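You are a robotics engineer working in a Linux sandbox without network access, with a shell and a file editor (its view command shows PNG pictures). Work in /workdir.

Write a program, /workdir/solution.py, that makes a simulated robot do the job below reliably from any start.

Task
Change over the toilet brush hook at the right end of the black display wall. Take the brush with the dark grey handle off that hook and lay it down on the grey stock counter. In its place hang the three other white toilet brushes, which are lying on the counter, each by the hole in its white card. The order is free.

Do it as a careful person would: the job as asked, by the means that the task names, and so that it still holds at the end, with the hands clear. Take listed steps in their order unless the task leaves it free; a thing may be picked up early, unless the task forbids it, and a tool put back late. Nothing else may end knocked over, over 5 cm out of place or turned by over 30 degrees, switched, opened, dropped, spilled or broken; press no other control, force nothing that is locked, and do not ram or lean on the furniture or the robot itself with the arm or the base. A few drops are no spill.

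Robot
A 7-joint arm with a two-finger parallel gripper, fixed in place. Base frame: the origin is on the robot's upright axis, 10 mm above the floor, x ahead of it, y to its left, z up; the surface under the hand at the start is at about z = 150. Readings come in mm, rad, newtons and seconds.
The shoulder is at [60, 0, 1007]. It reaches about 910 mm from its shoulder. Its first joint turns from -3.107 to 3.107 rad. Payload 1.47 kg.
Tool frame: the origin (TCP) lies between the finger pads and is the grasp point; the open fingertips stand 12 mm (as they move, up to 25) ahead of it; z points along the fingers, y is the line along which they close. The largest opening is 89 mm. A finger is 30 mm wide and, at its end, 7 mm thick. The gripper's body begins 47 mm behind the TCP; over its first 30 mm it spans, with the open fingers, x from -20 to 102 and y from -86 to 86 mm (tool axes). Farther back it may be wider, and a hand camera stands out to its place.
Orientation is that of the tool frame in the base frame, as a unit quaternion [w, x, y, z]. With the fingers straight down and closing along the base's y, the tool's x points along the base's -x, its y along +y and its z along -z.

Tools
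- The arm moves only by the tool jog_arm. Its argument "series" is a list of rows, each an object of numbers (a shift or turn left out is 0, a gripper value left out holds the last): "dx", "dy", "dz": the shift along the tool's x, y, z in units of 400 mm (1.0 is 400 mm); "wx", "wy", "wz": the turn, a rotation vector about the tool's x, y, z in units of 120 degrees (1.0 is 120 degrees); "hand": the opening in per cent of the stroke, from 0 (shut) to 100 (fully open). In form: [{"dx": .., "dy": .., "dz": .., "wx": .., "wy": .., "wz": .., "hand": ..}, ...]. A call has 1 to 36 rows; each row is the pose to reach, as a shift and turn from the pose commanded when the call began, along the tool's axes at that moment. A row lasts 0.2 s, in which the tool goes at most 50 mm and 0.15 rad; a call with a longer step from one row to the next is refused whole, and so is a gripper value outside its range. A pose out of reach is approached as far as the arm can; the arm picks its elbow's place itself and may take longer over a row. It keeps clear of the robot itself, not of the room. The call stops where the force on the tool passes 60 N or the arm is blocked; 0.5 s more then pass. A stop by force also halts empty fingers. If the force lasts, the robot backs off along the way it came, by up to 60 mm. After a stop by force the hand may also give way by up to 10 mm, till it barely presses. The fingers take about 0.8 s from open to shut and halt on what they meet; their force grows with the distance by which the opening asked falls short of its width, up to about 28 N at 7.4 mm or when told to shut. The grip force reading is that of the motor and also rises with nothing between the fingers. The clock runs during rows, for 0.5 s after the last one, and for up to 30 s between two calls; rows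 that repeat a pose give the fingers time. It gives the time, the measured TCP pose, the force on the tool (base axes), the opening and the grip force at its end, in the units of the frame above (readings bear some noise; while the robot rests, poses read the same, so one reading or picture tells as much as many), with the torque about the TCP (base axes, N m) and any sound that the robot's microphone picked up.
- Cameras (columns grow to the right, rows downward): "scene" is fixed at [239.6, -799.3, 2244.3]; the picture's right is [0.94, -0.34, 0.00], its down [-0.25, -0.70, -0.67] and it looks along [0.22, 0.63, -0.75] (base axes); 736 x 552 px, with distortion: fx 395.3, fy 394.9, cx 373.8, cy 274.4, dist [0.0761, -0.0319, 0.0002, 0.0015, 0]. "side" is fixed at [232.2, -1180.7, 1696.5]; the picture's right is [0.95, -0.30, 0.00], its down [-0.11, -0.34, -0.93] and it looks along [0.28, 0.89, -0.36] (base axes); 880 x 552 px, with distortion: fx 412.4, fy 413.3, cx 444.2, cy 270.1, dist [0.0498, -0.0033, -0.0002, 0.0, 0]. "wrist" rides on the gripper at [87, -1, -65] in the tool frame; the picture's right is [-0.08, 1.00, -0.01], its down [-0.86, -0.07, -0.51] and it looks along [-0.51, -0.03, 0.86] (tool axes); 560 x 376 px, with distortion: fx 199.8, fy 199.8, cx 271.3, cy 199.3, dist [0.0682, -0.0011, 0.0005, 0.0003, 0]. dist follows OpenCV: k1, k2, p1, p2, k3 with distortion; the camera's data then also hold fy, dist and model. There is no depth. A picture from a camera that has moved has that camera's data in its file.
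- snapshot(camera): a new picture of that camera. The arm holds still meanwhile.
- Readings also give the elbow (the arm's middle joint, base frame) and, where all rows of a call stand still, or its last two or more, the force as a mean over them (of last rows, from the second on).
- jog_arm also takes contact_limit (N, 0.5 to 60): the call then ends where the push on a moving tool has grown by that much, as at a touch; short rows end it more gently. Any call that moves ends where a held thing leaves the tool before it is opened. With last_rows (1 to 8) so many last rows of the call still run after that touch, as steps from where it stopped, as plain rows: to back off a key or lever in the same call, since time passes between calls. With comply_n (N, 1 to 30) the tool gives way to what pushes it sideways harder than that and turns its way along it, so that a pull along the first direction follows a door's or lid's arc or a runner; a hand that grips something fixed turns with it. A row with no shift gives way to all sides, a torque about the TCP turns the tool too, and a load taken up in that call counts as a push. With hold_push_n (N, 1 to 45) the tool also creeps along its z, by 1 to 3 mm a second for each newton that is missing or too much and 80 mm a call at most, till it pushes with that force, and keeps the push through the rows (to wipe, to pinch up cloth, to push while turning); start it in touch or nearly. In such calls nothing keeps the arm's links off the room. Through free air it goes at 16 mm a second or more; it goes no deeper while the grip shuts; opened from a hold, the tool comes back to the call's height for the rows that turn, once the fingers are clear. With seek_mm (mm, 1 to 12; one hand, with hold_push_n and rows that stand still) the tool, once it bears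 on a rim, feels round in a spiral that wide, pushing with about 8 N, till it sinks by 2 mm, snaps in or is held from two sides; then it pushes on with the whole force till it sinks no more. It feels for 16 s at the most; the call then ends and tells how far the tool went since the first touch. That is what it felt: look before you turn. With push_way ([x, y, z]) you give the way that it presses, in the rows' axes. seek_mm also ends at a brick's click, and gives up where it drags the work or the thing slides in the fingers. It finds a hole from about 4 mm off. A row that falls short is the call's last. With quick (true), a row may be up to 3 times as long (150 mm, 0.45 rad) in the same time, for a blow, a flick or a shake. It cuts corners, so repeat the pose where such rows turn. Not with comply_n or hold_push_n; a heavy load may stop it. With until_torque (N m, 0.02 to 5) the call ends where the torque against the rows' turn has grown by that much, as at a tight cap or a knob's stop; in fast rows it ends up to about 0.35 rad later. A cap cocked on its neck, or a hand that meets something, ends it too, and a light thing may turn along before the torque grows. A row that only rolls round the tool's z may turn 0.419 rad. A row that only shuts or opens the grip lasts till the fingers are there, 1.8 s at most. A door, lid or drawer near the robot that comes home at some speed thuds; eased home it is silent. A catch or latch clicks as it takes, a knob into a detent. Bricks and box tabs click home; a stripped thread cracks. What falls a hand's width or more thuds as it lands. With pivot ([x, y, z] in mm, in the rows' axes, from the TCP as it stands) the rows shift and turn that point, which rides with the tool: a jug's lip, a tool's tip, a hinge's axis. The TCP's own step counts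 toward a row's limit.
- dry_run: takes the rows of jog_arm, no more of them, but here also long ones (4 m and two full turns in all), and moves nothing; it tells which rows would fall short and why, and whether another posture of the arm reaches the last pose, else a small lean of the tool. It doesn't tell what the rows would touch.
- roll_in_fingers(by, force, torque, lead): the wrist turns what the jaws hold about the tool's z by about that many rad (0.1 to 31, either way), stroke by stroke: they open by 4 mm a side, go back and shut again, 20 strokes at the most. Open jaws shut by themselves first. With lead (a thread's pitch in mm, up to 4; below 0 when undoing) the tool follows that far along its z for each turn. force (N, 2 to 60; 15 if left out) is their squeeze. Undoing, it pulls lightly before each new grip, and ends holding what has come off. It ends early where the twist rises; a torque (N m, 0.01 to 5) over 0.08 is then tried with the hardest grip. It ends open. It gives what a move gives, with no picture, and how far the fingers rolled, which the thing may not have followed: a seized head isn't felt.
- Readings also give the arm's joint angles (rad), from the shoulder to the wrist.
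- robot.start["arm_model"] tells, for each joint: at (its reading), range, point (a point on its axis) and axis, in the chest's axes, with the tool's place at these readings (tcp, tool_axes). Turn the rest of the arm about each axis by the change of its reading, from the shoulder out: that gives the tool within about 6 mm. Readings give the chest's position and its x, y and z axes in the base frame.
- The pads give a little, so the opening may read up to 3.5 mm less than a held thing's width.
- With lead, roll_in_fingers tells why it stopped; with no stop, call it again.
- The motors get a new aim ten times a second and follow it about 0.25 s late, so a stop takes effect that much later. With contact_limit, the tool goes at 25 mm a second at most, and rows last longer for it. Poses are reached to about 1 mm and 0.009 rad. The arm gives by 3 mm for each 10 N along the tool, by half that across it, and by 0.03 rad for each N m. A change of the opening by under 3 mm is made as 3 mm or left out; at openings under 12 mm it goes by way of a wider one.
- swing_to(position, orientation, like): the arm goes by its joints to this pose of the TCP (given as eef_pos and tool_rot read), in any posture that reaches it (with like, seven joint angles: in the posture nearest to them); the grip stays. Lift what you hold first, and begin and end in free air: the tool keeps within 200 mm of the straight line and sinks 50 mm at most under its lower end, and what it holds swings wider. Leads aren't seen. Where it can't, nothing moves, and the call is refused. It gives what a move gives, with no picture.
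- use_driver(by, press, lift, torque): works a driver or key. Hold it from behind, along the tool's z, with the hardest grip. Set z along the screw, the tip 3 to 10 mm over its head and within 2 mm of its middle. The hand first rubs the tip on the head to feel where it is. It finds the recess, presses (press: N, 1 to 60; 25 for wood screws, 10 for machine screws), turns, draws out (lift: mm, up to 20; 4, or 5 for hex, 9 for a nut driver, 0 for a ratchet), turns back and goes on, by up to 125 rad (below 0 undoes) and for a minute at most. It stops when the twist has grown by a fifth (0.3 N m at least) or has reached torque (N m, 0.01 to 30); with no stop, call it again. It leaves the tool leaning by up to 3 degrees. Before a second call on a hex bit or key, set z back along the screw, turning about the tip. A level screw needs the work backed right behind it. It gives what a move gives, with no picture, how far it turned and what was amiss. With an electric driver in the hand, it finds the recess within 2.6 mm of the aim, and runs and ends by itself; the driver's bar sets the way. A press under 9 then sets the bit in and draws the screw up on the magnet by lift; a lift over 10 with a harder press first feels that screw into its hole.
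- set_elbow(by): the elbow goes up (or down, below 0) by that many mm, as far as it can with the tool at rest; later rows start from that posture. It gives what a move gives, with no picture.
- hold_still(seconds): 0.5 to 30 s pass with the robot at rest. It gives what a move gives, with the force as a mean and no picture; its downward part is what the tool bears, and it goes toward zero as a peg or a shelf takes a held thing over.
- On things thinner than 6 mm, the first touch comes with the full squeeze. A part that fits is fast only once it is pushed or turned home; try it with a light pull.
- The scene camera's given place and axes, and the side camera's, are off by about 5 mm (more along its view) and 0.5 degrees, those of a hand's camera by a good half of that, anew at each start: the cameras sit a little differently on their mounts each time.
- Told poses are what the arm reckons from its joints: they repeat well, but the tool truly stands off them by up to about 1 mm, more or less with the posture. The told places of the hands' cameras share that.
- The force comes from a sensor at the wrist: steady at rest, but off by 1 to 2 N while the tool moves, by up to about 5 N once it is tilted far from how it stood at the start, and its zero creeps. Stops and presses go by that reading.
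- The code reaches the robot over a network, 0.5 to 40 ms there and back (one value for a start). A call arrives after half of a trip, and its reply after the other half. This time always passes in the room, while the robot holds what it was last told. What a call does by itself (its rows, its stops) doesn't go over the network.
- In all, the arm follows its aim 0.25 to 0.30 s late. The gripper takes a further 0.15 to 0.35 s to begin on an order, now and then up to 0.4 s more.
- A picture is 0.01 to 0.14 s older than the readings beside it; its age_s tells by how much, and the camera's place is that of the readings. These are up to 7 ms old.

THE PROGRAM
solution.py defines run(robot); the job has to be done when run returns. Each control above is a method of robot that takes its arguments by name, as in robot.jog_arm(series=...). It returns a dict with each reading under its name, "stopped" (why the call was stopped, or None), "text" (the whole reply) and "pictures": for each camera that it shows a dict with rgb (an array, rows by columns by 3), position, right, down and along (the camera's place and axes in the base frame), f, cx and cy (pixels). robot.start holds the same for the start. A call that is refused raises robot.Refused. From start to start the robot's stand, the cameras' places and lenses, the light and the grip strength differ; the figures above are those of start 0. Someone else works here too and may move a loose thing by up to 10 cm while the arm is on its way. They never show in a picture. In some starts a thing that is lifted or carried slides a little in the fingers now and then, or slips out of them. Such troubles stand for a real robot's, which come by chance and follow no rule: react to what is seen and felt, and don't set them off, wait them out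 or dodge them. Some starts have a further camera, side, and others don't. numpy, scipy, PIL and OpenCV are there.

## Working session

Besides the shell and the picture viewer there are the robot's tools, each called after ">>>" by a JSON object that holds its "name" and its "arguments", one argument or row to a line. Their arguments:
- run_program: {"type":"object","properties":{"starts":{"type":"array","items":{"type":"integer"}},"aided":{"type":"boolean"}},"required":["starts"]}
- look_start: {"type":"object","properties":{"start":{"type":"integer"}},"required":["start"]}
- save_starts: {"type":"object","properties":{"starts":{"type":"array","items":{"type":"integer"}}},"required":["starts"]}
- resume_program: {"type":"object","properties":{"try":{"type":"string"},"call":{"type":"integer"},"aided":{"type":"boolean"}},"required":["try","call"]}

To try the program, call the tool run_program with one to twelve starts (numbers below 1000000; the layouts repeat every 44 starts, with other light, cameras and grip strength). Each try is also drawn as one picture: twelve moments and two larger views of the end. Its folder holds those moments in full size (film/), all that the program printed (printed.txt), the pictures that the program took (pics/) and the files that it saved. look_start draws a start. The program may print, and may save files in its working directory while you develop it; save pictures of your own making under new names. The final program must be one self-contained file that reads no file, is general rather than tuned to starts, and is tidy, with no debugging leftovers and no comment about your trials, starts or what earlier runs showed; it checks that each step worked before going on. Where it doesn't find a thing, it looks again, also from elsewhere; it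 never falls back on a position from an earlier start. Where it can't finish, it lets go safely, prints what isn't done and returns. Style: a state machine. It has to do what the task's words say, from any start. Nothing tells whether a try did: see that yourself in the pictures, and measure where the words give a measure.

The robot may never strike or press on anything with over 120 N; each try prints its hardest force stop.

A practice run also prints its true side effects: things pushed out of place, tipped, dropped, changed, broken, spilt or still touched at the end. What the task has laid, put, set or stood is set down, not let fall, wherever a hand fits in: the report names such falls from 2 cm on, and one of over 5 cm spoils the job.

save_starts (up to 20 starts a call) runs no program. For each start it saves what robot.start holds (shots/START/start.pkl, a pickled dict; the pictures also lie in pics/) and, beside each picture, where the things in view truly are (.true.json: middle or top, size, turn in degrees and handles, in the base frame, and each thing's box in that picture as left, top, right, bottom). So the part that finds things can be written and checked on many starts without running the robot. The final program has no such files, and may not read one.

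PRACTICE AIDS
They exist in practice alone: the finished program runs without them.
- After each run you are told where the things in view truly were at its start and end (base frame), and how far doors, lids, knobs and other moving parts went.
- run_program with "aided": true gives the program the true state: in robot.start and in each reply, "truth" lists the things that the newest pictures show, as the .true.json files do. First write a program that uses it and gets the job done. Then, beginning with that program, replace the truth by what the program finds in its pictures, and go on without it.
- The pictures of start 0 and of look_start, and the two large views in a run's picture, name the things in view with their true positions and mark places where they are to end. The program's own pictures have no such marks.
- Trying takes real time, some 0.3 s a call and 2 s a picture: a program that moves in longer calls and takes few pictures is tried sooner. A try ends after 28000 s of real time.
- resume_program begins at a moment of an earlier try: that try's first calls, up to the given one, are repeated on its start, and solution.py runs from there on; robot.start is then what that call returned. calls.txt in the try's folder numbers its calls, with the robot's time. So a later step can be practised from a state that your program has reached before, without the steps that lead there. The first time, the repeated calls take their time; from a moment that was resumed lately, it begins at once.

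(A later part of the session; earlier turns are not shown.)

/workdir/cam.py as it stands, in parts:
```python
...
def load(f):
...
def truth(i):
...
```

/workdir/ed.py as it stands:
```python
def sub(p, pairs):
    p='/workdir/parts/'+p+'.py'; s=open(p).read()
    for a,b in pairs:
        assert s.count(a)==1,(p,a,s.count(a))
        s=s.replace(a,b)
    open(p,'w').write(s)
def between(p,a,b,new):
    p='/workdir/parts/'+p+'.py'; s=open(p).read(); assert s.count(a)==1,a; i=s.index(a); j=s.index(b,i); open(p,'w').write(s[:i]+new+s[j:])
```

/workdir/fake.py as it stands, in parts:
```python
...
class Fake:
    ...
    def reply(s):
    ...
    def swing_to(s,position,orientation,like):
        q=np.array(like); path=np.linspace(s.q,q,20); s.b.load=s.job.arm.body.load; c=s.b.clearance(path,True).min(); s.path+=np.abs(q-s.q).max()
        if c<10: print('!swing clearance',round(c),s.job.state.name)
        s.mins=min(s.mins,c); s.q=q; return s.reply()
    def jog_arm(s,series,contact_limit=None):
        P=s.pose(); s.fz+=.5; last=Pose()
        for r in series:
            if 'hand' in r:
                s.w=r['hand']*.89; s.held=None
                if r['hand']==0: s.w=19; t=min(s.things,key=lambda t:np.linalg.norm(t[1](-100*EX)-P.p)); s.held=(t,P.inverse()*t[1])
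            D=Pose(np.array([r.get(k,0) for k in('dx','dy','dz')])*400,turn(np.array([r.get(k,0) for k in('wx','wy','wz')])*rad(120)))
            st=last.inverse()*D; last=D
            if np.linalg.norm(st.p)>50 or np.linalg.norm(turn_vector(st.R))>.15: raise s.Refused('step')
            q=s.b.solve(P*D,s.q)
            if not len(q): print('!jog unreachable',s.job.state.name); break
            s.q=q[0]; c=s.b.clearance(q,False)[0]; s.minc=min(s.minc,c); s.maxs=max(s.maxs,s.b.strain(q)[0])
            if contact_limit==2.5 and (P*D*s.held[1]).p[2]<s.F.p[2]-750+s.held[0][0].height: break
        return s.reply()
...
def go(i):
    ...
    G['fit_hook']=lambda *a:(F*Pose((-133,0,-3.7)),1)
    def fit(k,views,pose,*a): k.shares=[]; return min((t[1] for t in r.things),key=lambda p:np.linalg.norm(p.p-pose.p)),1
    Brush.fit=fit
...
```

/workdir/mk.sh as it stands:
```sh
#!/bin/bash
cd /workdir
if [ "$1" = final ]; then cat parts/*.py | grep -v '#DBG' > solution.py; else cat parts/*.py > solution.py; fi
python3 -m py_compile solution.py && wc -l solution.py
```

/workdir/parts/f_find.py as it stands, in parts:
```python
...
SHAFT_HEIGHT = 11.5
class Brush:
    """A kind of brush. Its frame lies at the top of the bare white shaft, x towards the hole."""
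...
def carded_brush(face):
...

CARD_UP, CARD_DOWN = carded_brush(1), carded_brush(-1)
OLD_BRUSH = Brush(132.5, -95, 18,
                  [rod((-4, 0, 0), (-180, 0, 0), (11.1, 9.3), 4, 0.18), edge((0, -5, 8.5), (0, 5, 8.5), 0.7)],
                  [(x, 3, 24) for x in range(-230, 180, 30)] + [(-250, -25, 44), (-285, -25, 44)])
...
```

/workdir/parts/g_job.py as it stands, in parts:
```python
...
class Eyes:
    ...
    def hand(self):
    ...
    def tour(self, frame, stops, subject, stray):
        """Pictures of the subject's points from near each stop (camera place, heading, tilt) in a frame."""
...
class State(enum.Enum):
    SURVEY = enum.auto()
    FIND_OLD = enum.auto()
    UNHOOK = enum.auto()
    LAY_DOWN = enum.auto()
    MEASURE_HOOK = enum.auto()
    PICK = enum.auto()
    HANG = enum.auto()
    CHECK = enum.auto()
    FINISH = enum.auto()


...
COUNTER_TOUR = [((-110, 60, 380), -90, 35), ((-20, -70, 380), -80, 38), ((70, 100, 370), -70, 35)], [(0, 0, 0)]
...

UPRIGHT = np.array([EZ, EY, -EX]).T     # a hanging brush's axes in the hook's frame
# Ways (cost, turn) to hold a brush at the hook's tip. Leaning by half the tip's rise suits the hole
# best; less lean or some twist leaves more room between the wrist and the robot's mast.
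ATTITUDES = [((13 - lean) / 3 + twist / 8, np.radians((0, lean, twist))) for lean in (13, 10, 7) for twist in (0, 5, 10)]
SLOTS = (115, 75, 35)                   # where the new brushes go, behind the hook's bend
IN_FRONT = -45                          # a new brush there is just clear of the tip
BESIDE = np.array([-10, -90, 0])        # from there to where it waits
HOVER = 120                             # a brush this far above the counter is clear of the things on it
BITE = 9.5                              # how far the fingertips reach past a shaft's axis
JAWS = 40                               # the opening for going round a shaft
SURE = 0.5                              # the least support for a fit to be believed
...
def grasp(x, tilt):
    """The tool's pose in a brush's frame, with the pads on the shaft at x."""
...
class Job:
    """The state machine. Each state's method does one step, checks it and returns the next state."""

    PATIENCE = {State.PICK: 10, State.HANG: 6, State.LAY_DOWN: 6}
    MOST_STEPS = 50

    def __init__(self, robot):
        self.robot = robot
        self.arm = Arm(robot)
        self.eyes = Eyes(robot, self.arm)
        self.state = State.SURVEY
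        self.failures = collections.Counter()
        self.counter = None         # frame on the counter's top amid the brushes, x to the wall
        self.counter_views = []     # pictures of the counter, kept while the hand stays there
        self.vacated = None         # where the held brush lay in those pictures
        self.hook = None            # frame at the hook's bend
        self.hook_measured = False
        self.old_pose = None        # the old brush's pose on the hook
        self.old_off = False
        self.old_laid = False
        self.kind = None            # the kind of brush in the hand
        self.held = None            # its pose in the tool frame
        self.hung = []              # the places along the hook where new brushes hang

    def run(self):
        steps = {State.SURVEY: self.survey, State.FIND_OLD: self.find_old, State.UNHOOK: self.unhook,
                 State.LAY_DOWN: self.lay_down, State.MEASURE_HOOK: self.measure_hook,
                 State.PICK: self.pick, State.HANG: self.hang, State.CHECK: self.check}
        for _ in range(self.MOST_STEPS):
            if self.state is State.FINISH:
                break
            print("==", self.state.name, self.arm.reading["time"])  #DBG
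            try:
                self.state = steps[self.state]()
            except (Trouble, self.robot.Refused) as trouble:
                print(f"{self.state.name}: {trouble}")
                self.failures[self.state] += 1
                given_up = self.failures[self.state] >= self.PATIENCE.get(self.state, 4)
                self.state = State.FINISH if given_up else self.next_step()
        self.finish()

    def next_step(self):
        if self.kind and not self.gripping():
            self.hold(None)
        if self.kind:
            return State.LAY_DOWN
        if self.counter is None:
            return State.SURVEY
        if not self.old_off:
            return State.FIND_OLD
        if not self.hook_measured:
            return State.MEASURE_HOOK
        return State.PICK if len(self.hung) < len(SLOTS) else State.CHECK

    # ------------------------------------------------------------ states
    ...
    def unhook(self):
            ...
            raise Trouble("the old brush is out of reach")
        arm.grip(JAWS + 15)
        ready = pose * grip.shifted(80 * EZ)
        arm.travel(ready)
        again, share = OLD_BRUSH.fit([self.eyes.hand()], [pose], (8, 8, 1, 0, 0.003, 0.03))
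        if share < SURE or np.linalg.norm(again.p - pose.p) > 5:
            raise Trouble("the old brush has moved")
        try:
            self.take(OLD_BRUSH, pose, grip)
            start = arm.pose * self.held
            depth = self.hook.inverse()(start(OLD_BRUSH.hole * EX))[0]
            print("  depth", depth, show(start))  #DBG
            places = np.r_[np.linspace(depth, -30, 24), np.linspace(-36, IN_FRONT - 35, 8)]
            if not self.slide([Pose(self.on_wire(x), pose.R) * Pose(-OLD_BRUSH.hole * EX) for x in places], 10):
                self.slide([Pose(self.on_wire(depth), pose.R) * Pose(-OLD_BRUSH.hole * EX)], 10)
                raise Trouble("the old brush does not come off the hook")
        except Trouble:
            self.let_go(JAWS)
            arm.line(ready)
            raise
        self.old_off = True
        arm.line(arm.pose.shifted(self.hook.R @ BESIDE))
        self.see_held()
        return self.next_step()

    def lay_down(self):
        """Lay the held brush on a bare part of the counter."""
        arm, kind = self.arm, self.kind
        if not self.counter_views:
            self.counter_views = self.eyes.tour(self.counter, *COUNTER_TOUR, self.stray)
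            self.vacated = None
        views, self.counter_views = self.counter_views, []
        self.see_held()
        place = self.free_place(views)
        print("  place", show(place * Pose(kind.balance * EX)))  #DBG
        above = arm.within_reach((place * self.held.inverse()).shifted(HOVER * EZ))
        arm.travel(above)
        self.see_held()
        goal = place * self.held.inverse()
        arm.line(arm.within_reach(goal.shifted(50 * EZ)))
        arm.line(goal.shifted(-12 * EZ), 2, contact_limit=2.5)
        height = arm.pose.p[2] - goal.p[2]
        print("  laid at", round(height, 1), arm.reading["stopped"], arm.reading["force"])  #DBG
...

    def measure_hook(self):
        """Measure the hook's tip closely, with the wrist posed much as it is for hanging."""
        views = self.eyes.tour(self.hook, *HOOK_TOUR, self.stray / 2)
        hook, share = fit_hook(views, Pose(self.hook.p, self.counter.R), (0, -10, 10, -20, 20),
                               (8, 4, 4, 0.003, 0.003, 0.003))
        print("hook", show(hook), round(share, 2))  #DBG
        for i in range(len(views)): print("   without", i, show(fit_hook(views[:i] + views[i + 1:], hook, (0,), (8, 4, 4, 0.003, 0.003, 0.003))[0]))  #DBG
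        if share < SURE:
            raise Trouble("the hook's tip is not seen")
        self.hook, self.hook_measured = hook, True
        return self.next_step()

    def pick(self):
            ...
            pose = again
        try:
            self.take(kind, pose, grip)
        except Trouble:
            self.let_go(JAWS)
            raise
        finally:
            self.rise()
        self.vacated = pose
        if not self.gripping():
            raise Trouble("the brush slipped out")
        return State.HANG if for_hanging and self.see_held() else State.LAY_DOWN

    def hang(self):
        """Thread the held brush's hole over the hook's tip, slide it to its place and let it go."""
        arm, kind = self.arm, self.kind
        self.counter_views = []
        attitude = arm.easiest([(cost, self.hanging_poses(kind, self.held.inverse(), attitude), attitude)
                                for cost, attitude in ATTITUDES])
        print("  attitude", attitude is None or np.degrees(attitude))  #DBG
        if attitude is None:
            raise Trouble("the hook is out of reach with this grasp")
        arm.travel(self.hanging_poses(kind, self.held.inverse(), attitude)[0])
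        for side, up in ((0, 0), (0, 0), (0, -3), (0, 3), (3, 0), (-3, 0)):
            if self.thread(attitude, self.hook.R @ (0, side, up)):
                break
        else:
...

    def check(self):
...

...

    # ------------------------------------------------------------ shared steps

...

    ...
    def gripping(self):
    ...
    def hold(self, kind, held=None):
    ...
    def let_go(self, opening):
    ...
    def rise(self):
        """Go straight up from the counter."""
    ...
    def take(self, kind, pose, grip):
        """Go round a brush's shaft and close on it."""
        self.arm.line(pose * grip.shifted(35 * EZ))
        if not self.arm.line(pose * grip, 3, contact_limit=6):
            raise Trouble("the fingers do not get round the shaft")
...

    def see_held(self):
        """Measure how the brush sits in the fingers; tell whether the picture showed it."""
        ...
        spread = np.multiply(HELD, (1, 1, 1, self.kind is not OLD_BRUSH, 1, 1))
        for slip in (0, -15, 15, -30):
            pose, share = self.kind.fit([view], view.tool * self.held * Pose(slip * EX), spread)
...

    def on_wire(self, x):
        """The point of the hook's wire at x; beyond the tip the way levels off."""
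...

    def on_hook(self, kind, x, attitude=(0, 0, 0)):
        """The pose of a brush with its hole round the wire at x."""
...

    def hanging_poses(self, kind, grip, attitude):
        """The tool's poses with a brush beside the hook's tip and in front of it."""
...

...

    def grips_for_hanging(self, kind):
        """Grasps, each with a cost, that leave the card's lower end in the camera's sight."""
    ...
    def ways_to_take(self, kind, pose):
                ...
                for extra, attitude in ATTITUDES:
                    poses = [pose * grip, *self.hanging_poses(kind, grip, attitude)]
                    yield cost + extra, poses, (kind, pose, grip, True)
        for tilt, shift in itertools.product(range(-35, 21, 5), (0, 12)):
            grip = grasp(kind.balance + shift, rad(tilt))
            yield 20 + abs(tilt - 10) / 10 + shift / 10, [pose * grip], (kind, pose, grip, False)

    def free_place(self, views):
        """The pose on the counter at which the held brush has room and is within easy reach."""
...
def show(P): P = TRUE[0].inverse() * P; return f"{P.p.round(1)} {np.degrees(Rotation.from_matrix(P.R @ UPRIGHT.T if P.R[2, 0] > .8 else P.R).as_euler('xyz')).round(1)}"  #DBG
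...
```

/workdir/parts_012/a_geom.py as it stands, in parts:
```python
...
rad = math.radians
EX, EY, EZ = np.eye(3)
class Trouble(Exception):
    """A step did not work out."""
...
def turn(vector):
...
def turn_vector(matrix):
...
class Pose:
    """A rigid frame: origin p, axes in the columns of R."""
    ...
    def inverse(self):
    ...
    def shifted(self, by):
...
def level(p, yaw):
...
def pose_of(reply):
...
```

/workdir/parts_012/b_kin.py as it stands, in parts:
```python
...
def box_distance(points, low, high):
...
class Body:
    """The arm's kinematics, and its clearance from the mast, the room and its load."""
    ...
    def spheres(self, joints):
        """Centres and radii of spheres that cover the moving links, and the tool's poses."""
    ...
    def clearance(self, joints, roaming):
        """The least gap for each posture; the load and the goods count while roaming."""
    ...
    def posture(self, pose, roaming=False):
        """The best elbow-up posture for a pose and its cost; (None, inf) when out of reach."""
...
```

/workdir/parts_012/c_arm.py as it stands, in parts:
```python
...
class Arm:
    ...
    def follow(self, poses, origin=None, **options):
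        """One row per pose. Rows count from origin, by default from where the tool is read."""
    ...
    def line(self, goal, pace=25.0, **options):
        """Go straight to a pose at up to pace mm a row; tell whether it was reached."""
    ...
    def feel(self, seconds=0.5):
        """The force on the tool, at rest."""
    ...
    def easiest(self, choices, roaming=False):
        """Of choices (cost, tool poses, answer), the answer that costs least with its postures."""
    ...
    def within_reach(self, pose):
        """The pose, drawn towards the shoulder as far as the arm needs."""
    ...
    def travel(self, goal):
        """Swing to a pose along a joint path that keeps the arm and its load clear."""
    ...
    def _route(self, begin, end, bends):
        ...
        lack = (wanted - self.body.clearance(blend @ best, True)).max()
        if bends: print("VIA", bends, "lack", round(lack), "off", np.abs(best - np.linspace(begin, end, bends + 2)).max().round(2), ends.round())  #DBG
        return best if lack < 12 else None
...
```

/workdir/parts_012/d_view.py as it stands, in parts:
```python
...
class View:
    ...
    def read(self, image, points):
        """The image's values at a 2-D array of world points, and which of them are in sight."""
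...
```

```bash
cd /workdir && python3 - <<'E'
import sys; sys.path.insert(0,'/workdir')
from ed import *
sub('f_find',[('''CARD_UP, CARD_DOWN = carded_brush(1), carded_brush(-1)
''','''CARD_UP, CARD_DOWN = carded_brush(1), carded_brush(-1)
SHAFT = Brush(CARD_UP.hole, CARD_UP.balance, SHAFT_HEIGHT, CARD_UP.parts[:1], [])
''')])
sub('g_job',[
('''    CHECK = enum.auto()
''','''    CHECK_HOOK = enum.auto()
    CHECK_COUNTER = enum.auto()
'''),
('''
UPRIGHT = np''','''SIDE_TOUR = [((-130, -230, -190), 35, 118), ((-40, -270, -150), 50, 110)], [(30, 0, -170), (130, 0, -170), (80, 0, -300)]

UPRIGHT = np'''),
('SLOTS = (115, 75, 35)  ','SLOTS = (130, 82, 34)  '),
('''BESIDE = np.array([-10, -90, 0])        # from there to where it waits
''','''ASIDE = ((-70, 0, 0), (-50, -60, 0), (-10, -90, 0), (30, -110, 0), (-30, 0, -60), (-10, 90, 0))  # from there to room for a swing
'''),
('''State.PICK: self.pick, State.HANG: self.hang, State.CHECK: self.check}''','''State.PICK: self.pick, State.HANG: self.hang,
                 State.CHECK_HOOK: self.check_hook, State.CHECK_COUNTER: self.check_counter}'''),
('else State.CHECK\n','else State.CHECK_COUNTER\n'),
("# the old brush's pose on the hook","# where the old brush was last known to be"),
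('''        self.old_laid = False
''','''        self.old_lies = False
        self.shifts = 0             # how often a new brush was moved only to take it anew
'''),
("self.hung = []              # the places along the hook where new brushes hang","self.hung = {}              # the kind of brush at each taken place along the hook"),
])
between('g_job','''        try:
            self.take(OLD_BRUSH, pose, grip)''','''    def measure_hook''','''        try:
            self.take(OLD_BRUSH, pose, grip)
            depth = self.depth()
            print("  depth", depth, show(arm.pose * self.held))  #DBG
            if not self.draw(IN_FRONT - 35):
                if self.gripping():
                    self.draw(depth)
                raise Trouble("the old brush does not come off the hook")
        except Trouble:
            self.let_go(JAWS)
            arm.line(arm.pose.shifted(self.hook.R @ (-50, 0, 0)), 10)
            raise
        self.old_off = True
        arm.line(self.aside(arm.pose))
        return self.next_step()

    def lay_down(self):
        """Lay the held brush on a bare part of the counter."""
        kind = self.kind
        if not self.counter_views:
            self.counter_views = self.eyes.tour(self.counter, *COUNTER_TOUR, self.stray)
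            self.vacated = None
        views, self.counter_views = self.counter_views, []
        self.see_held()
        place = self.free_place(views)
        print("  place", show(place * Pose(kind.balance * EX)))  #DBG
        self.set_down(place, 14)
        if kind is OLD_BRUSH:
            self.old_pose = level(place.p, place.yaw)
            if not self.see_old([self.eyes.hand()]):
                return State.CHECK_COUNTER
        return self.next_step()

''')
between('g_job','''        arm.travel(self.hanging_poses(kind, self.held.inverse(), attitude)[0])''','''    # ------------------------------------------------------------ shared steps''','''        arm.travel(self.aside(self.on_hook(kind, IN_FRONT, attitude) * self.held.inverse()))
        self.see_held()
        slot = max(set(SLOTS) - set(self.hung))
        try:
            offsets = ((0, 0, 0), (0, 0, 0), (0, 0, -3), (0, 0, 3), (0, 3, 0), (0, -3, 0))
            if not any(self.thread(attitude, self.hook.R @ offset) for offset in offsets):
                raise Trouble("the hole does not go over the hook")
            self.seat(slot, attitude)
        except Trouble:
            if self.gripping():
                self.hook_measured = False
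                self.draw(IN_FRONT)
                arm.line(self.aside(arm.pose))
                raise
        self.hung[slot] = kind
        away = self.hook.R @ (min(-45, IN_FRONT - self.depth()), 0, 0)
        self.let_go(JAWS)
        arm.line(arm.pose.shifted(away), 10)
        return State.CHECK_HOOK

    def check_hook(self):
        """See from the side which of the brushes that were let go do hang on the hook."""
        views = self.eyes.tour(self.hook, *SIDE_TOUR, self.stray)
        shafts = []
        for x in range(0, SLOTS[0] + 40, 12):
            pose, share = SHAFT.fit(views, [self.on_hook(SHAFT, x)], (0, 8, 8, 0, 0.05, 0.05))
            place = self.hook.inverse()(pose(SHAFT.balance * EX))
            if share > SURE and abs(place[1]) < 20 and all(abs(place[0] - other) > 15 for other in shafts):
                print("  shaft", place.round(1), round(share, 2))  #DBG
                shafts.append(place[0])
        if len(shafts) < len(self.hung):
            self.failures[self.state] += 1
            if self.failures[self.state] % 2:
                return State.CHECK_HOOK
            self.hung = dict(list(self.hung.items())[:len(shafts)])
        return self.next_step()

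    def check_counter(self):
        """See that the old brush lies on the counter."""
        if not self.see_old(self.eyes.tour(self.counter, *COUNTER_TOUR, self.stray)):
            raise Trouble("the old brush is not seen on the counter")
        return State.FINISH if len(self.hung) == len(SLOTS) else self.next_step()

    def finish(self):
        """Put down whatever is still held, and tell what is left undone."""
        for yaw in (0, 180, 90, -90):
            if self.kind and self.gripping():
                try:
                    self.set_down(self.counter * level(self.kind.height * EZ, rad(yaw)) * Pose(-self.kind.balance * EX), 60)
                except (Trouble, self.robot.Refused) as trouble:
                    print(f"FINISH: {trouble}")
        undone = [text for done, text in (
            (self.old_off, "the brush with the dark grey handle has not been taken off the hook"),
            (self.old_lies, "the brush with the dark grey handle is not seen lying on the counter"),
            (len(self.hung) == len(SLOTS), f"only {len(self.hung)} of the {len(SLOTS)} new brushes hang on the hook"),
            (not self.gripping(), "a brush is still in the hand")) if not done]
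        print("Not done: " + "; ".join(undone) if undone else "Done: the hook is changed over.")

''')
sub('g_job',[
('''        attitude = arm.easiest([(cost, self.hanging_poses(kind, self.held.inverse(), attitude), attitude)
''','''        attitude = arm.easiest([(cost, [self.on_hook(kind, IN_FRONT, attitude) * self.held.inverse()], attitude)
'''),
('''                    poses = [pose * grip, *self.hanging_poses(kind, grip, attitude)]
''','''                    poses = [pose * grip, self.on_hook(kind, IN_FRONT, attitude) * grip]
'''),
('''        for tilt, shift in itertools.product(range(-35, 21, 5), (0, 12)):
            grip = grasp(kind.balance + shift, rad(tilt))
            yield''','''        for tilt, shift in itertools.product(range(-35, 21, 5), (0, 12)) if self.shifts < self.MOST_SHIFTS else ():
            grip = grasp(kind.balance + shift, rad(tilt))
            yield'''),
('''    MOST_STEPS = 50
''','''    MOST_STEPS = 70
    MOST_SHIFTS = 7
'''),
('''        self.vacated = pose
''','''        self.vacated = pose
        self.shifts += not for_hanging
'''),
('''        self.arm.line(pose * grip.shifted(35 * EZ))
''','''        self.arm.line(self.arm.within_reach(pose * grip.shifted(35 * EZ)))
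'''),
('''    def see_held(self):''','''    def set_down(self, place, highest):
        """Lower the held brush till it rests at a place, at most highest above it, and let go."""
        arm = self.arm
        above = arm.within_reach((place * self.held.inverse()).shifted(HOVER * EZ))
        arm.travel(above)
        self.see_held()
        goal = place * self.held.inverse()
        arm.line(arm.within_reach(goal.shifted(50 * EZ)))
        arm.line(goal.shifted(-14 * EZ), 2, contact_limit=2.5)
        print("  laid at", round(arm.pose.p[2] - goal.p[2], 1), bool(arm.reading["stopped"]), arm.reading["force"])  #DBG
        if self.gripping() and not (arm.reading["stopped"] and arm.pose.p[2] < goal.p[2] + highest):
            arm.line(above)
            raise Trouble("the brush does not come to rest on the counter's top")
        self.let_go(JAWS - 6)
        self.rise()

    def see_old(self, views):
        """Tell whether the old brush lies on the counter near where it was laid."""
        shifts = sorted(itertools.product(range(-120, 121, 20), repeat=2), key=np.linalg.norm)
        guesses = [self.old_pose * Pose((x, y, 0)) for x, y in shifts]
        pose, share = OLD_BRUSH.fit(views, guesses, (10, 10, 4, 0, 0.03, 0.1))
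        print("  old lies", show(pose), share)  #DBG
        self.old_lies = share > SURE
        return self.old_lies

    def see_held(self):'''),
])
between('g_job','''        for slip in (0, -15, 15, -30):''','''    def on_wire''','''        guesses = [view.tool * Pose(R=turn(rad(swing) * EY)) * self.held * Pose(slip * EX)
                   for swing in (0, -10, 10, -20, 20) for slip in (0, -15, 15, -30)]
        pose, share = self.kind.fit([view], guesses, spread)
        new = view.tool.inverse() * pose; d = self.held.inverse() * new; print("  held", self.kind.shares, "hole", new(self.kind.hole * EX).round(1), "d", d(self.kind.balance * EX).round(1) - self.kind.balance * EX, np.degrees(turn_vector(d.R)).round(1), self.arm.width)  #DBG
        if share > SURE:
            self.hold(self.kind, view.tool.inverse() * pose)
        return share > SURE

''')
between('g_job','''    def hanging_poses''','''    def grips_for_hanging''','''    def depth(self):
        """How far behind the hook's bend the held brush's hole is."""
        return self.hook.inverse()((self.arm.pose * self.held)(self.kind.hole * EX))[0]

    def aside(self, front):
        """A tool pose near one in front of the hook, from which the arm can swing with its load."""
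        poses = [front.shifted(self.hook.R @ shift) for shift in ASIDE]
        costs = [self.arm.body.posture(pose, roaming=True)[1] + rank / 2 for rank, pose in enumerate(poses)]
        print("  aside", np.round(costs, 1))  #DBG
        return poses[np.argmin(costs)]

    def draw(self, depth):
        """Shift the held brush along the wire to a depth; tell whether it went freely."""
        start, now = self.arm.pose, self.depth()
        return self.arm.follow([start.shifted(self.on_wire(x) - self.on_wire(now))
                                for x in np.linspace(now, depth, 30)], contact_limit=10)

    def thread(self, attitude, offset):
        """One try at the hook's tip. A miss swings the brush in the fingers, which the camera sees."""
        arm, kind = self.arm, self.kind

        def tool(x):
            return self.on_hook(kind, x, attitude).shifted(offset) * self.held.inverse()

        if not (arm.line(tool(IN_FRONT - 3), 5, contact_limit=6) and self.see_held() and arm.line(tool(IN_FRONT), 5)):
            raise Trouble("the card cannot be brought before the hook")
        for begin, end in ((IN_FRONT + 3, -8), (-6, THREADED)):
            print("  hole at", self.hook.inverse()((arm.pose * self.held)(kind.hole * EX)).round(1), arm.reading["force"])  #DBG
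            hole = self.held(kind.hole * EX)
            free = arm.follow([tool(x) for x in range(begin, end + 1, 2)], contact_limit=6)
            if not (self.see_held() and free and np.linalg.norm(self.held(kind.hole * EX) - hole) < 5):
                print("  MISS", arm.reading["stopped"])  #DBG
                self.draw(IN_FRONT - 5)
                return False
        return True

    def seat(self, slot, attitude):
        """Slide the threaded brush to its place, turning it upright, and lower it till the hook bears it."""
        arm, kind = self.arm, self.kind
        arm.follow([self.on_hook(kind, THREADED + share * (slot - THREADED), (1 - share) * attitude) * self.held.inverse()
                    for share in np.linspace(0, 1, 24)], contact_limit=10)
        print("  slid", arm.reading["stopped"], arm.reading["force"], show(arm.pose * self.held * Pose(kind.hole * EX, UPRIGHT.T)))  #DBG
        before = arm.feel()
        for _ in range(10):
            arm.line(arm.pose.shifted(-1.2 * EZ))
            if arm.reading["force"][2] - before[2] > 1.5:
                print("  borne", arm.reading["force"], self.hook.inverse()((arm.pose * self.held)(kind.hole * EX)).round(1))  #DBG
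                return
        raise Trouble("the hook does not bear the brush")

''')
sub('g_job',[('''HOVER = 120 ''','''THREADED = 20                           # a brush there is safely on the hook
HOVER = 120 ''')])
s=open('fake.py').read()
s=s.replace('''    def fit(k,views,pose,*a): k.shares=[]; return min((t[1] for t in r.things),key=lambda p:np.linalg.norm(p.p-pose.p)),1''','''    def fit(k,views,poses,*a): k.shares=[]; return min((t[1] for t in r.things),key=lambda p:np.linalg.norm(p.p-poses[0].p)),1''')
open('fake.py','w').write(s)
E
./mk.sh; export OMP_NUM_THREADS=1; (timeout 500 python3 fake.py 10 9 5 2 21 34 > /tmp/f1 2>&1 &  timeout 500 python3 fake.py 24 14 32 6 16 28 > /tmp/f2 2>&1; wait); cat /tmp/f1 /tmp/f2
```

```text
1315 solution.py
#10 hung 0 swing 21 jog 29 strain 5.8 calls 96 pics 49 path 65 vias 14 cpu 27  []
     LAY_DOWN: the brush does not come to rest on the counter's top
     FINISH: the brush does not come to rest on the counter's top
     !jog unreachable FINISH
#9 hung 0 swing -12 jog 29 strain 5.9 calls 97 pics 49 path 65 vias 16 cpu 27  []
     !swing clearance -12 SURVEY
     LAY_DOWN: the brush does not come to rest on the counter's top
     FINISH: the brush does not come to rest on the counter's top
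     !jog unreachable FINISH
#5 hung 0 swing 30 jog 29 strain 0.9 calls 87 pics 47 path 52 vias 16 cpu 27  []
     LAY_DOWN: the brush does not come to rest on the counter's top
     FINISH: the brush does not come to rest on the counter's top
     FINISH: a pose is out of reach
#2 hung 0 swing 36 jog 29 strain 5.8 calls 101 pics 49 path 68 vias 18 cpu 29  []
     LAY_DOWN: the brush does not come to rest on the counter's top
     FINISH: the brush does not come to rest on the counter's top
     !jog unreachable FINISH
#21 hung 0 swing 2 jog 24 strain 4.4 calls 107 pics 49 path 73 vias 24 cpu 39  []
     !swing clearance 2 SURVEY
     LAY_DOWN: the brush does not come to rest on the counter's top
     FINISH: the brush does not come to rest on the counter's top
#34 hung 0 swing -22 jog 29 strain 5.9 calls 102 pics 49 path 70 vias 19 cpu 28  []
     !swing clearance -22 FIND_OLD
     LAY_DOWN: the brush does not come to rest on the counter's top
     FINISH: the brush does not come to rest on the counter's top
     !jog unreachable FINISH
#24 hung 0 swing 4 jog 29 strain 5.9 calls 95 pics 49 path 67 vias 14 cpu 26  []
     !swing clearance 4 SURVEY
     LAY_DOWN: the brush does not come to rest on the counter's top
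     FINISH: the brush does not come to rest on the counter's top
     !jog unreachable FINISH
#14 hung 0 swing -33 jog 29 strain 5.7 calls 98 pics 49 path 67 vias 16 cpu 27  []
     !swing clearance -33 SURVEY
     LAY_DOWN: the brush does not come to rest on the counter's top
     FINISH: the brush does not come to rest on the counter's top
     !jog unreachable FINISH
#32 hung 0 swing 42 jog 29 strain 0.2 calls 87 pics 47 path 53 vias 16 cpu 28  []
     LAY_DOWN: the brush does not come to rest on the counter's top
     FINISH: the brush does not come to rest on the counter's top
     FINISH: a pose is out of reach
#6 hung 0 swing 25 jog 26 strain 5.9 calls 93 pics 48 path 59 vias 16 cpu 32  []
     LAY_DOWN: the brush does not come to rest on the counter's top
     FINISH: the brush does not come to rest on the counter's top
     FINISH: a pose is out of reach
     !jog unreachable FINISH
#16 hung 0 swing 35 jog 29 strain 0.6 calls 88 pics 47 path 52 vias 14 cpu 26  []
     LAY_DOWN: the brush does not come to rest on the counter's top
     FINISH: the brush does not come to rest on the counter's top
     FINISH: a pose is out of reach
#28 hung 0 swing 36 jog 28 strain 4.4 calls 101 pics 49 path 69 vias 18 cpu 28  []
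     LAY_DOWN: the brush does not come to rest on the counter's top
     FINISH: the brush does not come to rest on the counter's top
```

```bash
cd /workdir && python3 - <<'E'
s=open('fake.py').read()
s=s.replace("s.held[0][0].height: break","s.held[0][0].height: return dict(s.reply(),stopped='touch')")
s=s.replace("if c<10: print('!swing clearance',round(c),s.job.state.name)","""if c<10:
            k=s.b.clearance(path,True).argmin(); ce,ra,pl,Rr=s.b.spheres(path[k:k+1]); ce=np.r_[ce[0],pl+s.b.load[:,:3]@Rr[0].T]; ra=np.r_[ra,s.b.load[:,3]]
            g=np.array([box_distance(f.inverse()(ce),lo,hi)-ra for f,lo,hi in s.b.walls+s.b.goods]); a,b=np.unravel_index(g.argmin(),g.shape)
            print('!swing clearance',round(c),s.job.state.name,'k',k,'box',a,'sphere',b,s.F.inverse()(ce[b]).round(),round(g.min()),'call',s.t)""")
open('fake.py','w').write(s)
E
cat > fk.sh <<'E'
#!/bin/bash
cd /workdir; export OMP_NUM_THREADS=1
a=(); b=(); i=0; for x in "$@"; do if (( i++ % 2 )); then b+=($x); else a+=($x); fi; done
(timeout 560 python3 fake.py "${a[@]}" > /tmp/f1 2>&1 &  timeout 560 python3 fake.py "${b[@]}" > /tmp/f2 2>&1; wait); cat /tmp/f1 /tmp/f2
E
chmod +x fk.sh; ./fk.sh 10 24 9 14 5 32 2 6 21 16 34 28
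```

```text
#10 hung 3 swing -38 jog 21 strain 3.7 calls 171 pics 74 path 90 vias 15 cpu 23 35 T 35 T 0 Fa 35 T []
     VIA 2 lack 5 off 1.79 [ 7. 33.]
     !swing clearance -20 HANG k 16 box 5 sphere 18 [-179.   -1.   51.] -20 call 61
     VIA 2 lack 4 off 1.79 [45. 33.]
     !swing clearance -19 HANG k 16 box 5 sphere 18 [-180.   -1.   49.] -19 call 96
     VIA 2 lack 2 off 1.86 [45. 33.]
     !swing clearance -38 HANG k 17 box 5 sphere 18 [-155.   13.   34.] -38 call 150
#9 hung 3 swing -12 jog 22 strain 4.3 calls 160 pics 74 path 82 vias 18 cpu 22 35 T 35 T 5 Fa 35 T []
     !swing clearance -12 SURVEY k 9 box 3 sphere 13 [-397.   14. -540.] -12 call 1
     VIA 2 lack 1 off 1.54 [ 8. 49.]
     VIA 2 lack 0 off 1.82 [45. 49.]
#5 hung 3 swing 19 jog 21 strain 3.5 calls 179 pics 82 path 94 vias 18 cpu 22 35 T 0 Fa 35 T -15  35 T []
     VIA 2 lack 2 off 1.12 [41. 43.]
     VIA 2 lack 0 off 0.91 [41. 43.]
#2 hung 3 swing 12 jog 24 strain 4.3 calls 143 pics 66 path 73 vias 12 cpu 15 35 T 40 T 20 T []
#21 hung 3 swing -44 jog 24 strain 3.7 calls 189 pics 66 path 100 vias 40 cpu 48 40 T 35 T 20 T [' 10.  0.']
     !swing clearance 2 SURVEY k 19 box 3 sphere 2 [-426.  -27. -477.] 2 call 3
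     !swing clearance 2 SURVEY k 0 box 3 sphere 2 [-426.  -27. -477.] 2 call 4
     VIA 2 lack 23 off 1.8 [45. 33.]
     VIA 2 lack 16 off 1.95 [45. 33.]
     VIA 3 lack 2 off 1.68 [45. 33.]
     !swing clearance -43 HANG k 16 box 5 sphere 18 [-156.   -2.   45.] -43 call 66
     VIA 2 lack 34 off 1.12 [33. 60.]
     VIA 2 lack 0 off 1.33 [33. 60.]
     VIA 2 lack 31 off 1.87 [ 7. 33.]
     VIA 2 lack 52 off 2.37 [ 7. 33.]
     VIA 3 lack 9 off 2.08 [ 7. 33.]
     !swing clearance -44 HANG k 16 box 5 sphere 18 [-145.    7.   41.] -44 call 113
     VIA 2 lack 26 off 1.91 [45. 33.]
     VIA 2 lack 58 off 1.22 [45. 33.]
     VIA 3 lack 8 off 1.35 [45. 33.]
     VIA 2 lack 4 off 1.6 [41. 60.]
#34 hung 3 swing -22 jog 23 strain 4.4 calls 162 pics 74 path 85 vias 11 cpu 15 45 T 40 T 10 F 35 T []
     !swing clearance -22 FIND_OLD k 19 box 3 sphere 14 [-384.   44. -986.] -22 call 12
     !swing clearance -22 FIND_OLD k 0 box 3 sphere 14 [-384.   44. -986.] -22 call 13
#24 hung 3 swing -20 jog 21 strain 3.4 calls 169 pics 74 path 90 vias 19 cpu 24 40 T 35 T 0 Fa 35 T []
     !swing clearance 4 SURVEY k 0 box 6 sphere 11 [-136.  -88. -364.] 4 call 1
     VIA 2 lack 0 off 1.27 [ 6. 26.]
     VIA 2 lack 6 off 1.79 [45. 33.]
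     !swing clearance -19 HANG k 16 box 5 sphere 18 [-180.   -0.   50.] -19 call 94
     VIA 2 lack 20 off 1.67 [45. 33.]
     VIA 2 lack 45 off 2.05 [45. 33.]
     VIA 3 lack 4 off 1.5 [45. 33.]
     !swing clearance -20 HANG k 15 box 5 sphere 18 [-179.   -0.   56.] -20 call 149
#14 hung 3 swing -33 jog -23 strain 4.0 calls 156 pics 74 path 84 vias 14 cpu 18 40 T 30 T -5 F 35 T []
     !swing clearance -33 SURVEY k 7 box 3 sphere 13 [-395.   42. -518.] -33 call 1
     VIA 2 lack 0 off 1.31 [ 8. 46.]
     !swing clearance -7 CHECK_HOOK k 0 box 3 sphere 8 [-386.   -0. -426.] 35 call 68
#32 hung 3 swing 14 jog 23 strain 4.2 calls 182 pics 82 path 92 vias 15 cpu 21 40 T 10 F 40 T -20  35 T []
     VIA 2 lack 0 off 1.21 [41. 47.]
#6 hung 3 swing 14 jog 8 strain 4.4 calls 157 pics 74 path 83 vias 12 cpu 31 45 T 25 T 5 Fa 45 T ['  7. 10.', '  7. 10.', '  7. 10.']
#16 hung 3 swing 19 jog 23 strain 4.1 calls 179 pics 82 path 92 vias 11 cpu 18 35 T 10 F 35 T -25  35 T []
#28 hung 3 swing 14 jog 24 strain 4.1 calls 138 pics 66 path 75 vias 10 cpu 13 40 T 40 T 20 T []
```

```bash
cd /workdir && python3 - <<'E'
from ed import *
sub('c_arm',[('.max().round(2), ends.round())  #DBG','.max().round(2), ends.round(), *([begin, end] if bends > 1 else []))  #DBG')])
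E
./fk.sh 10 24 21 9 | cut -c1-200; grep -h aside /tmp/fk/log{10,24,21,9,14}.txt; python3 - <<'E'
import os; os.chdir('/workdir')
exec(open('dev.py').read())
print(Body(start(0)).limits.T)
for i in (10,24,21,9,14,6):
    O,H,_=truth(i); F=Pose(O,H); b=Body(start(i)); print(i,F.inverse()(b.shoulder).round(),'mast',F.inverse()(b.chest+(-100,170,0)).round(),round(math.degrees(F.yaw)), F.inverse()(pose_of(start(i)).p).round())
E
```

```text
#10 hung 3 swing -38 jog 21 strain 3.7 calls 171 pics 74 path 90 vias 15 cpu 24 35 T 35 T 0 Fa 35 T []
     VIA 2 lack 5 off 1.79 [ 7. 33.] [-0.98 -0.12  0.    2.06  0.6   0.87 -1.18] [ 1.46 -0.59  0.    2.21 -1.95  1.6   1.61]
     !swing clearance -20 HANG k 16 box 5 sphere 18 [-179.   -1.   51.] -20 call 61
     VIA 2 lack 4 off 1.79 [45. 33.] [-0.54  0.81 -0.6   0.7  -0.07  2.1   2.17] [ 1.46 -0.59  0.    2.21 -1.95  1.6   1.61]
     !swing clearance -19 HANG k 16 box 5 sphere 18 [-180.   -1.   49.] -19 call 96
     VIA 2 lack 2 off 1.86 [45. 33.] [-1.27  0.24  0.    1.6   0.62  1.11 -1.38] [ 1.46 -0.59  0.    2.21 -1.95  1.6   1.61]
     !swing clearance -38 HANG k 17 box 5 sphere 18 [-155.   13.   34.] -38 call 150
#21 hung 3 swing -44 jog 24 strain 3.7 calls 189 pics 66 path 100 vias 40 cpu 50 40 T 35 T 20 T [' 10.  0.']
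     !swing clearance 2 SURVEY k 19 box 3 sphere 2 [-426.  -27. -477.] 2 call 3
     !swing clearance 2 SURVEY k 0 box 3 sphere 2 [-426.  -27. -477.] 2 call 4
     VIA 2 lack 23 off 1.8 [45. 33.] [-0.68  0.57  0.    1.04 -0.45  2.09  2.4 ] [ 1.64 -0.45  0.    2.16 -2.03  1.74  1.64]
     VIA 2 lack 16 off 1.95 [45. 33.] [-0.68  0.57  0.    1.04 -0.45  2.09  2.4 ] [ 1.64 -0.45  0.    2.16 -2.03  1.74  1.64]
     VIA 3 lack 2 off 1.68 [45. 33.] [-0.68  0.57  0.    1.04 -0.45  2.09  2.4 ] [ 1.64 -0.45  0.    2.16 -2.03  1.74  1.64]
     !swing clearance -43 HANG k 16 box 5 sphere 18 [-156.   -2.   45.] -43 call 66
     VIA 2 lack 34 off 1.12 [33. 60.] [ 1.24 -0.75  0.    2.53 -2.31  1.5   1.91] [-2.61 -1.29  0.6   2.47 -2.54  2.72  0.  ]
     VIA 2 lack 0 off 1.33 [33. 60.] [ 1.24 -0.75  0.    2.53 -2.31  1.5   1.91] [-2.61 -1.29  0.6   2.47 -2.54  2.72  0.  ]
     VIA 2 lack 31 off 1.87 [ 7. 33.] [-1.27 -0.33  0.3   2.24  0.72  0.95 -1.27] [ 1.67 -0.44  0.    2.1  -1.95  1.74  1.6 ]
     VIA 2 lack 52 off 2.37 [ 7. 33.] [-1.27 -0.33  0.3   2.24  0.72  0.95 -1.27] [ 1.67 -0.44  0.    2.1  -1.95  1.74  1.6 ]
     VIA 3 lack 9 off 2.08 [ 7. 33.] [-1.27 -0.33  0.3   2.24  0.72  0.95 -1.27] [ 1.67 -0.44  0.    2.1  -1.95  1.74  1.6 ]
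     !swing clearance -44 HANG k 16 box 5 sphere 18 [-145.    7.   41.] -44 call 113
     VIA 2 lack 26 off 1.91 [45. 33.] [-0.71  0.75 -0.3   0.69 -0.07  1.94  2.22] [ 1.66 -0.41  0.    1.96 -1.75  1.71  1.52]
     VIA 2 lack 58 off 1.22 [45. 33.] [-0.71  0.75 -0.3   0.69 -0.07  1.94  2.22] [ 1.66 -0.41  0.    1.96 -1.75  1.71  1.52]
     VIA 3 lack 8 off 1.35 [45. 33.] [-0.71  0.75 -0.3   0.69 -0.07  1.94  2.22] [ 1.66 -0.41  0.    1.96 -1.75  1.71  1.52]
     VIA 2 lack 4 off 1.6 [41. 60.] [ 1.39 -0.76  0.    2.36 -1.93  1.46  1.64] [-2.61 -1.29  0.6   2.47 -2.54  2.72  0.  ]
#24 hung 3 swing -20 jog 21 strain 3.4 calls 169 pics 74 path 90 vias 19 cpu 25 40 T 35 T 0 Fa 35 T []
     !swing clearance 4 SURVEY k 0 box 6 sphere 11 [-136.  -88. -364.] 4 call 1
     VIA 2 lack 0 off 1.27 [ 6. 26.] [-0.93 -0.14  0.    2.11  0.74  0.82 -1.3 ] [ 2.42 -1.01 -0.3   2.54 -2.44  2.2   1.16]
     VIA 2 lack 6 off 1.79 [45. 33.] [-0.48  0.81 -0.6   0.72 -0.07  2.09  2.17] [ 1.49 -0.59  0.    2.19 -1.96  1.56  1.61]
     !swing clearance -19 HANG k 16 box 5 sphere 18 [-180.   -0.   50.] -19 call 94
     VIA 2 lack 20 off 1.67 [45. 33.] [-1.19  0.25  0.    1.6   0.63  1.1  -1.38] [ 1.5  -0.59  0.    2.22 -1.96  1.57  1.63]
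     VIA 2 lack 45 off 2.05 [45. 33.] [-1.19  0.25  0.    1.6   0.63  1.1  -1.38] [ 1.5  -0.59  0.    2.22 -1.96  1.57  1.63]
     VIA 3 lack 4 off 1.5 [45. 33.] [-1.19  0.25  0.    1.6   0.63  1.1  -1.38] [ 1.5  -0.59  0.    2.22 -1.96  1.57  1.63]
     !swing clearance -20 HANG k 15 box 5 sphere 18 [-179.   -0.   56.] -20 call 149
#9 hung 3 swing -12 jog 22 strain 4.3 calls 160 pics 74 path 82 vias 18 cpu 22 35 T 35 T 5 Fa 35 T []
     !swing clearance -12 SURVEY k 9 box 3 sphere 13 [-397.   14. -540.] -12 call 1
     VIA 2 lack 1 off 1.54 [ 8. 49.] [-1.54 -0.13  0.    2.13  0.58  0.74 -1.06] [ 0.85 -0.74  0.    2.35 -1.95  1.7   1.57]
     VIA 2 lack 0 off 1.82 [45. 49.] [-1.86  0.17  0.    1.75  0.63  0.98 -1.32] [ 0.85 -0.74  0.    2.35 -1.95  1.7   1.57]
  aside [ 1.3  4.   6.5  4.9 14.5  2.5]
  aside [3.5 3.9 8.3 9.6 6.4 3.2]
  aside [3.5 3.9 8.3 9.6 6.4 3.2]
  aside [3.5 3.9 8.3 9.6 6.4 3.2]
  aside [ 1.4  3.9  6.3  4.6 14.6  2.5]
  aside [2.7 5.3 8.8 9.1 7.3 3.2]
  aside [3.8 4.  8.  8.9 6.3 3.2]
  aside [4.5 4.3 8.3 9.2 6.6 3.2]
  aside [ 1.2  2.9  4.   4.  12.6  2.5]
  aside [16.6  8.2  5.2  8.4  7.7  3.2]
  aside [24.8 11.8  4.3  7.8 10.   3.2]
  aside [30.4 15.2  3.7  7.3 11.4  3.2]
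  aside [ 0.5  2.6  2.8  2.9 12.3  2.5]
  aside [0.  1.5 3.8 5.1 5.3 3.2]
  aside [0.  1.5 3.8 5.1 5.3 3.2]
  aside [0.  1.5 3.8 5.1 5.3 3.2]
  aside [ 1.2  3.8  3.4  3.2 13.3  2.5]
  aside [0.2 4.  5.7 6.1 6.4 3.2]
  aside [0.1 2.5 4.5 5.4 5.3 3.2]
  aside [0.1 3.5 5.6 6.  5.8 3.2]
[[-3.05 -2.02 -3.05 -0.05 -3.05 -1.66 -3.05]
 [ 3.05  2.06  3.05  3.16  3.05  3.11  3.05]]
10 [-493. -213. -660.] mast [-672.  -63. -660.] -7 [-232. -155. -438.]
24 [-500. -211. -657.] mast [-668.  -50. -657.] -3 [-134. -134. -434.]
21 [-454. -254. -660.] mast [-623.  -93. -660.] -3 [ -95. -153. -438.]
9 [-531. -261. -644.] mast [-764. -266. -644.] -48 [-364.  -52. -422.]
14 [-539. -227. -648.] mast [-771. -208. -648.] -42 [-358.  -30. -425.]
6 [-586. -296. -652.] mast [-563.  -63. -652.] 49 [-381. -467. -429.]
```

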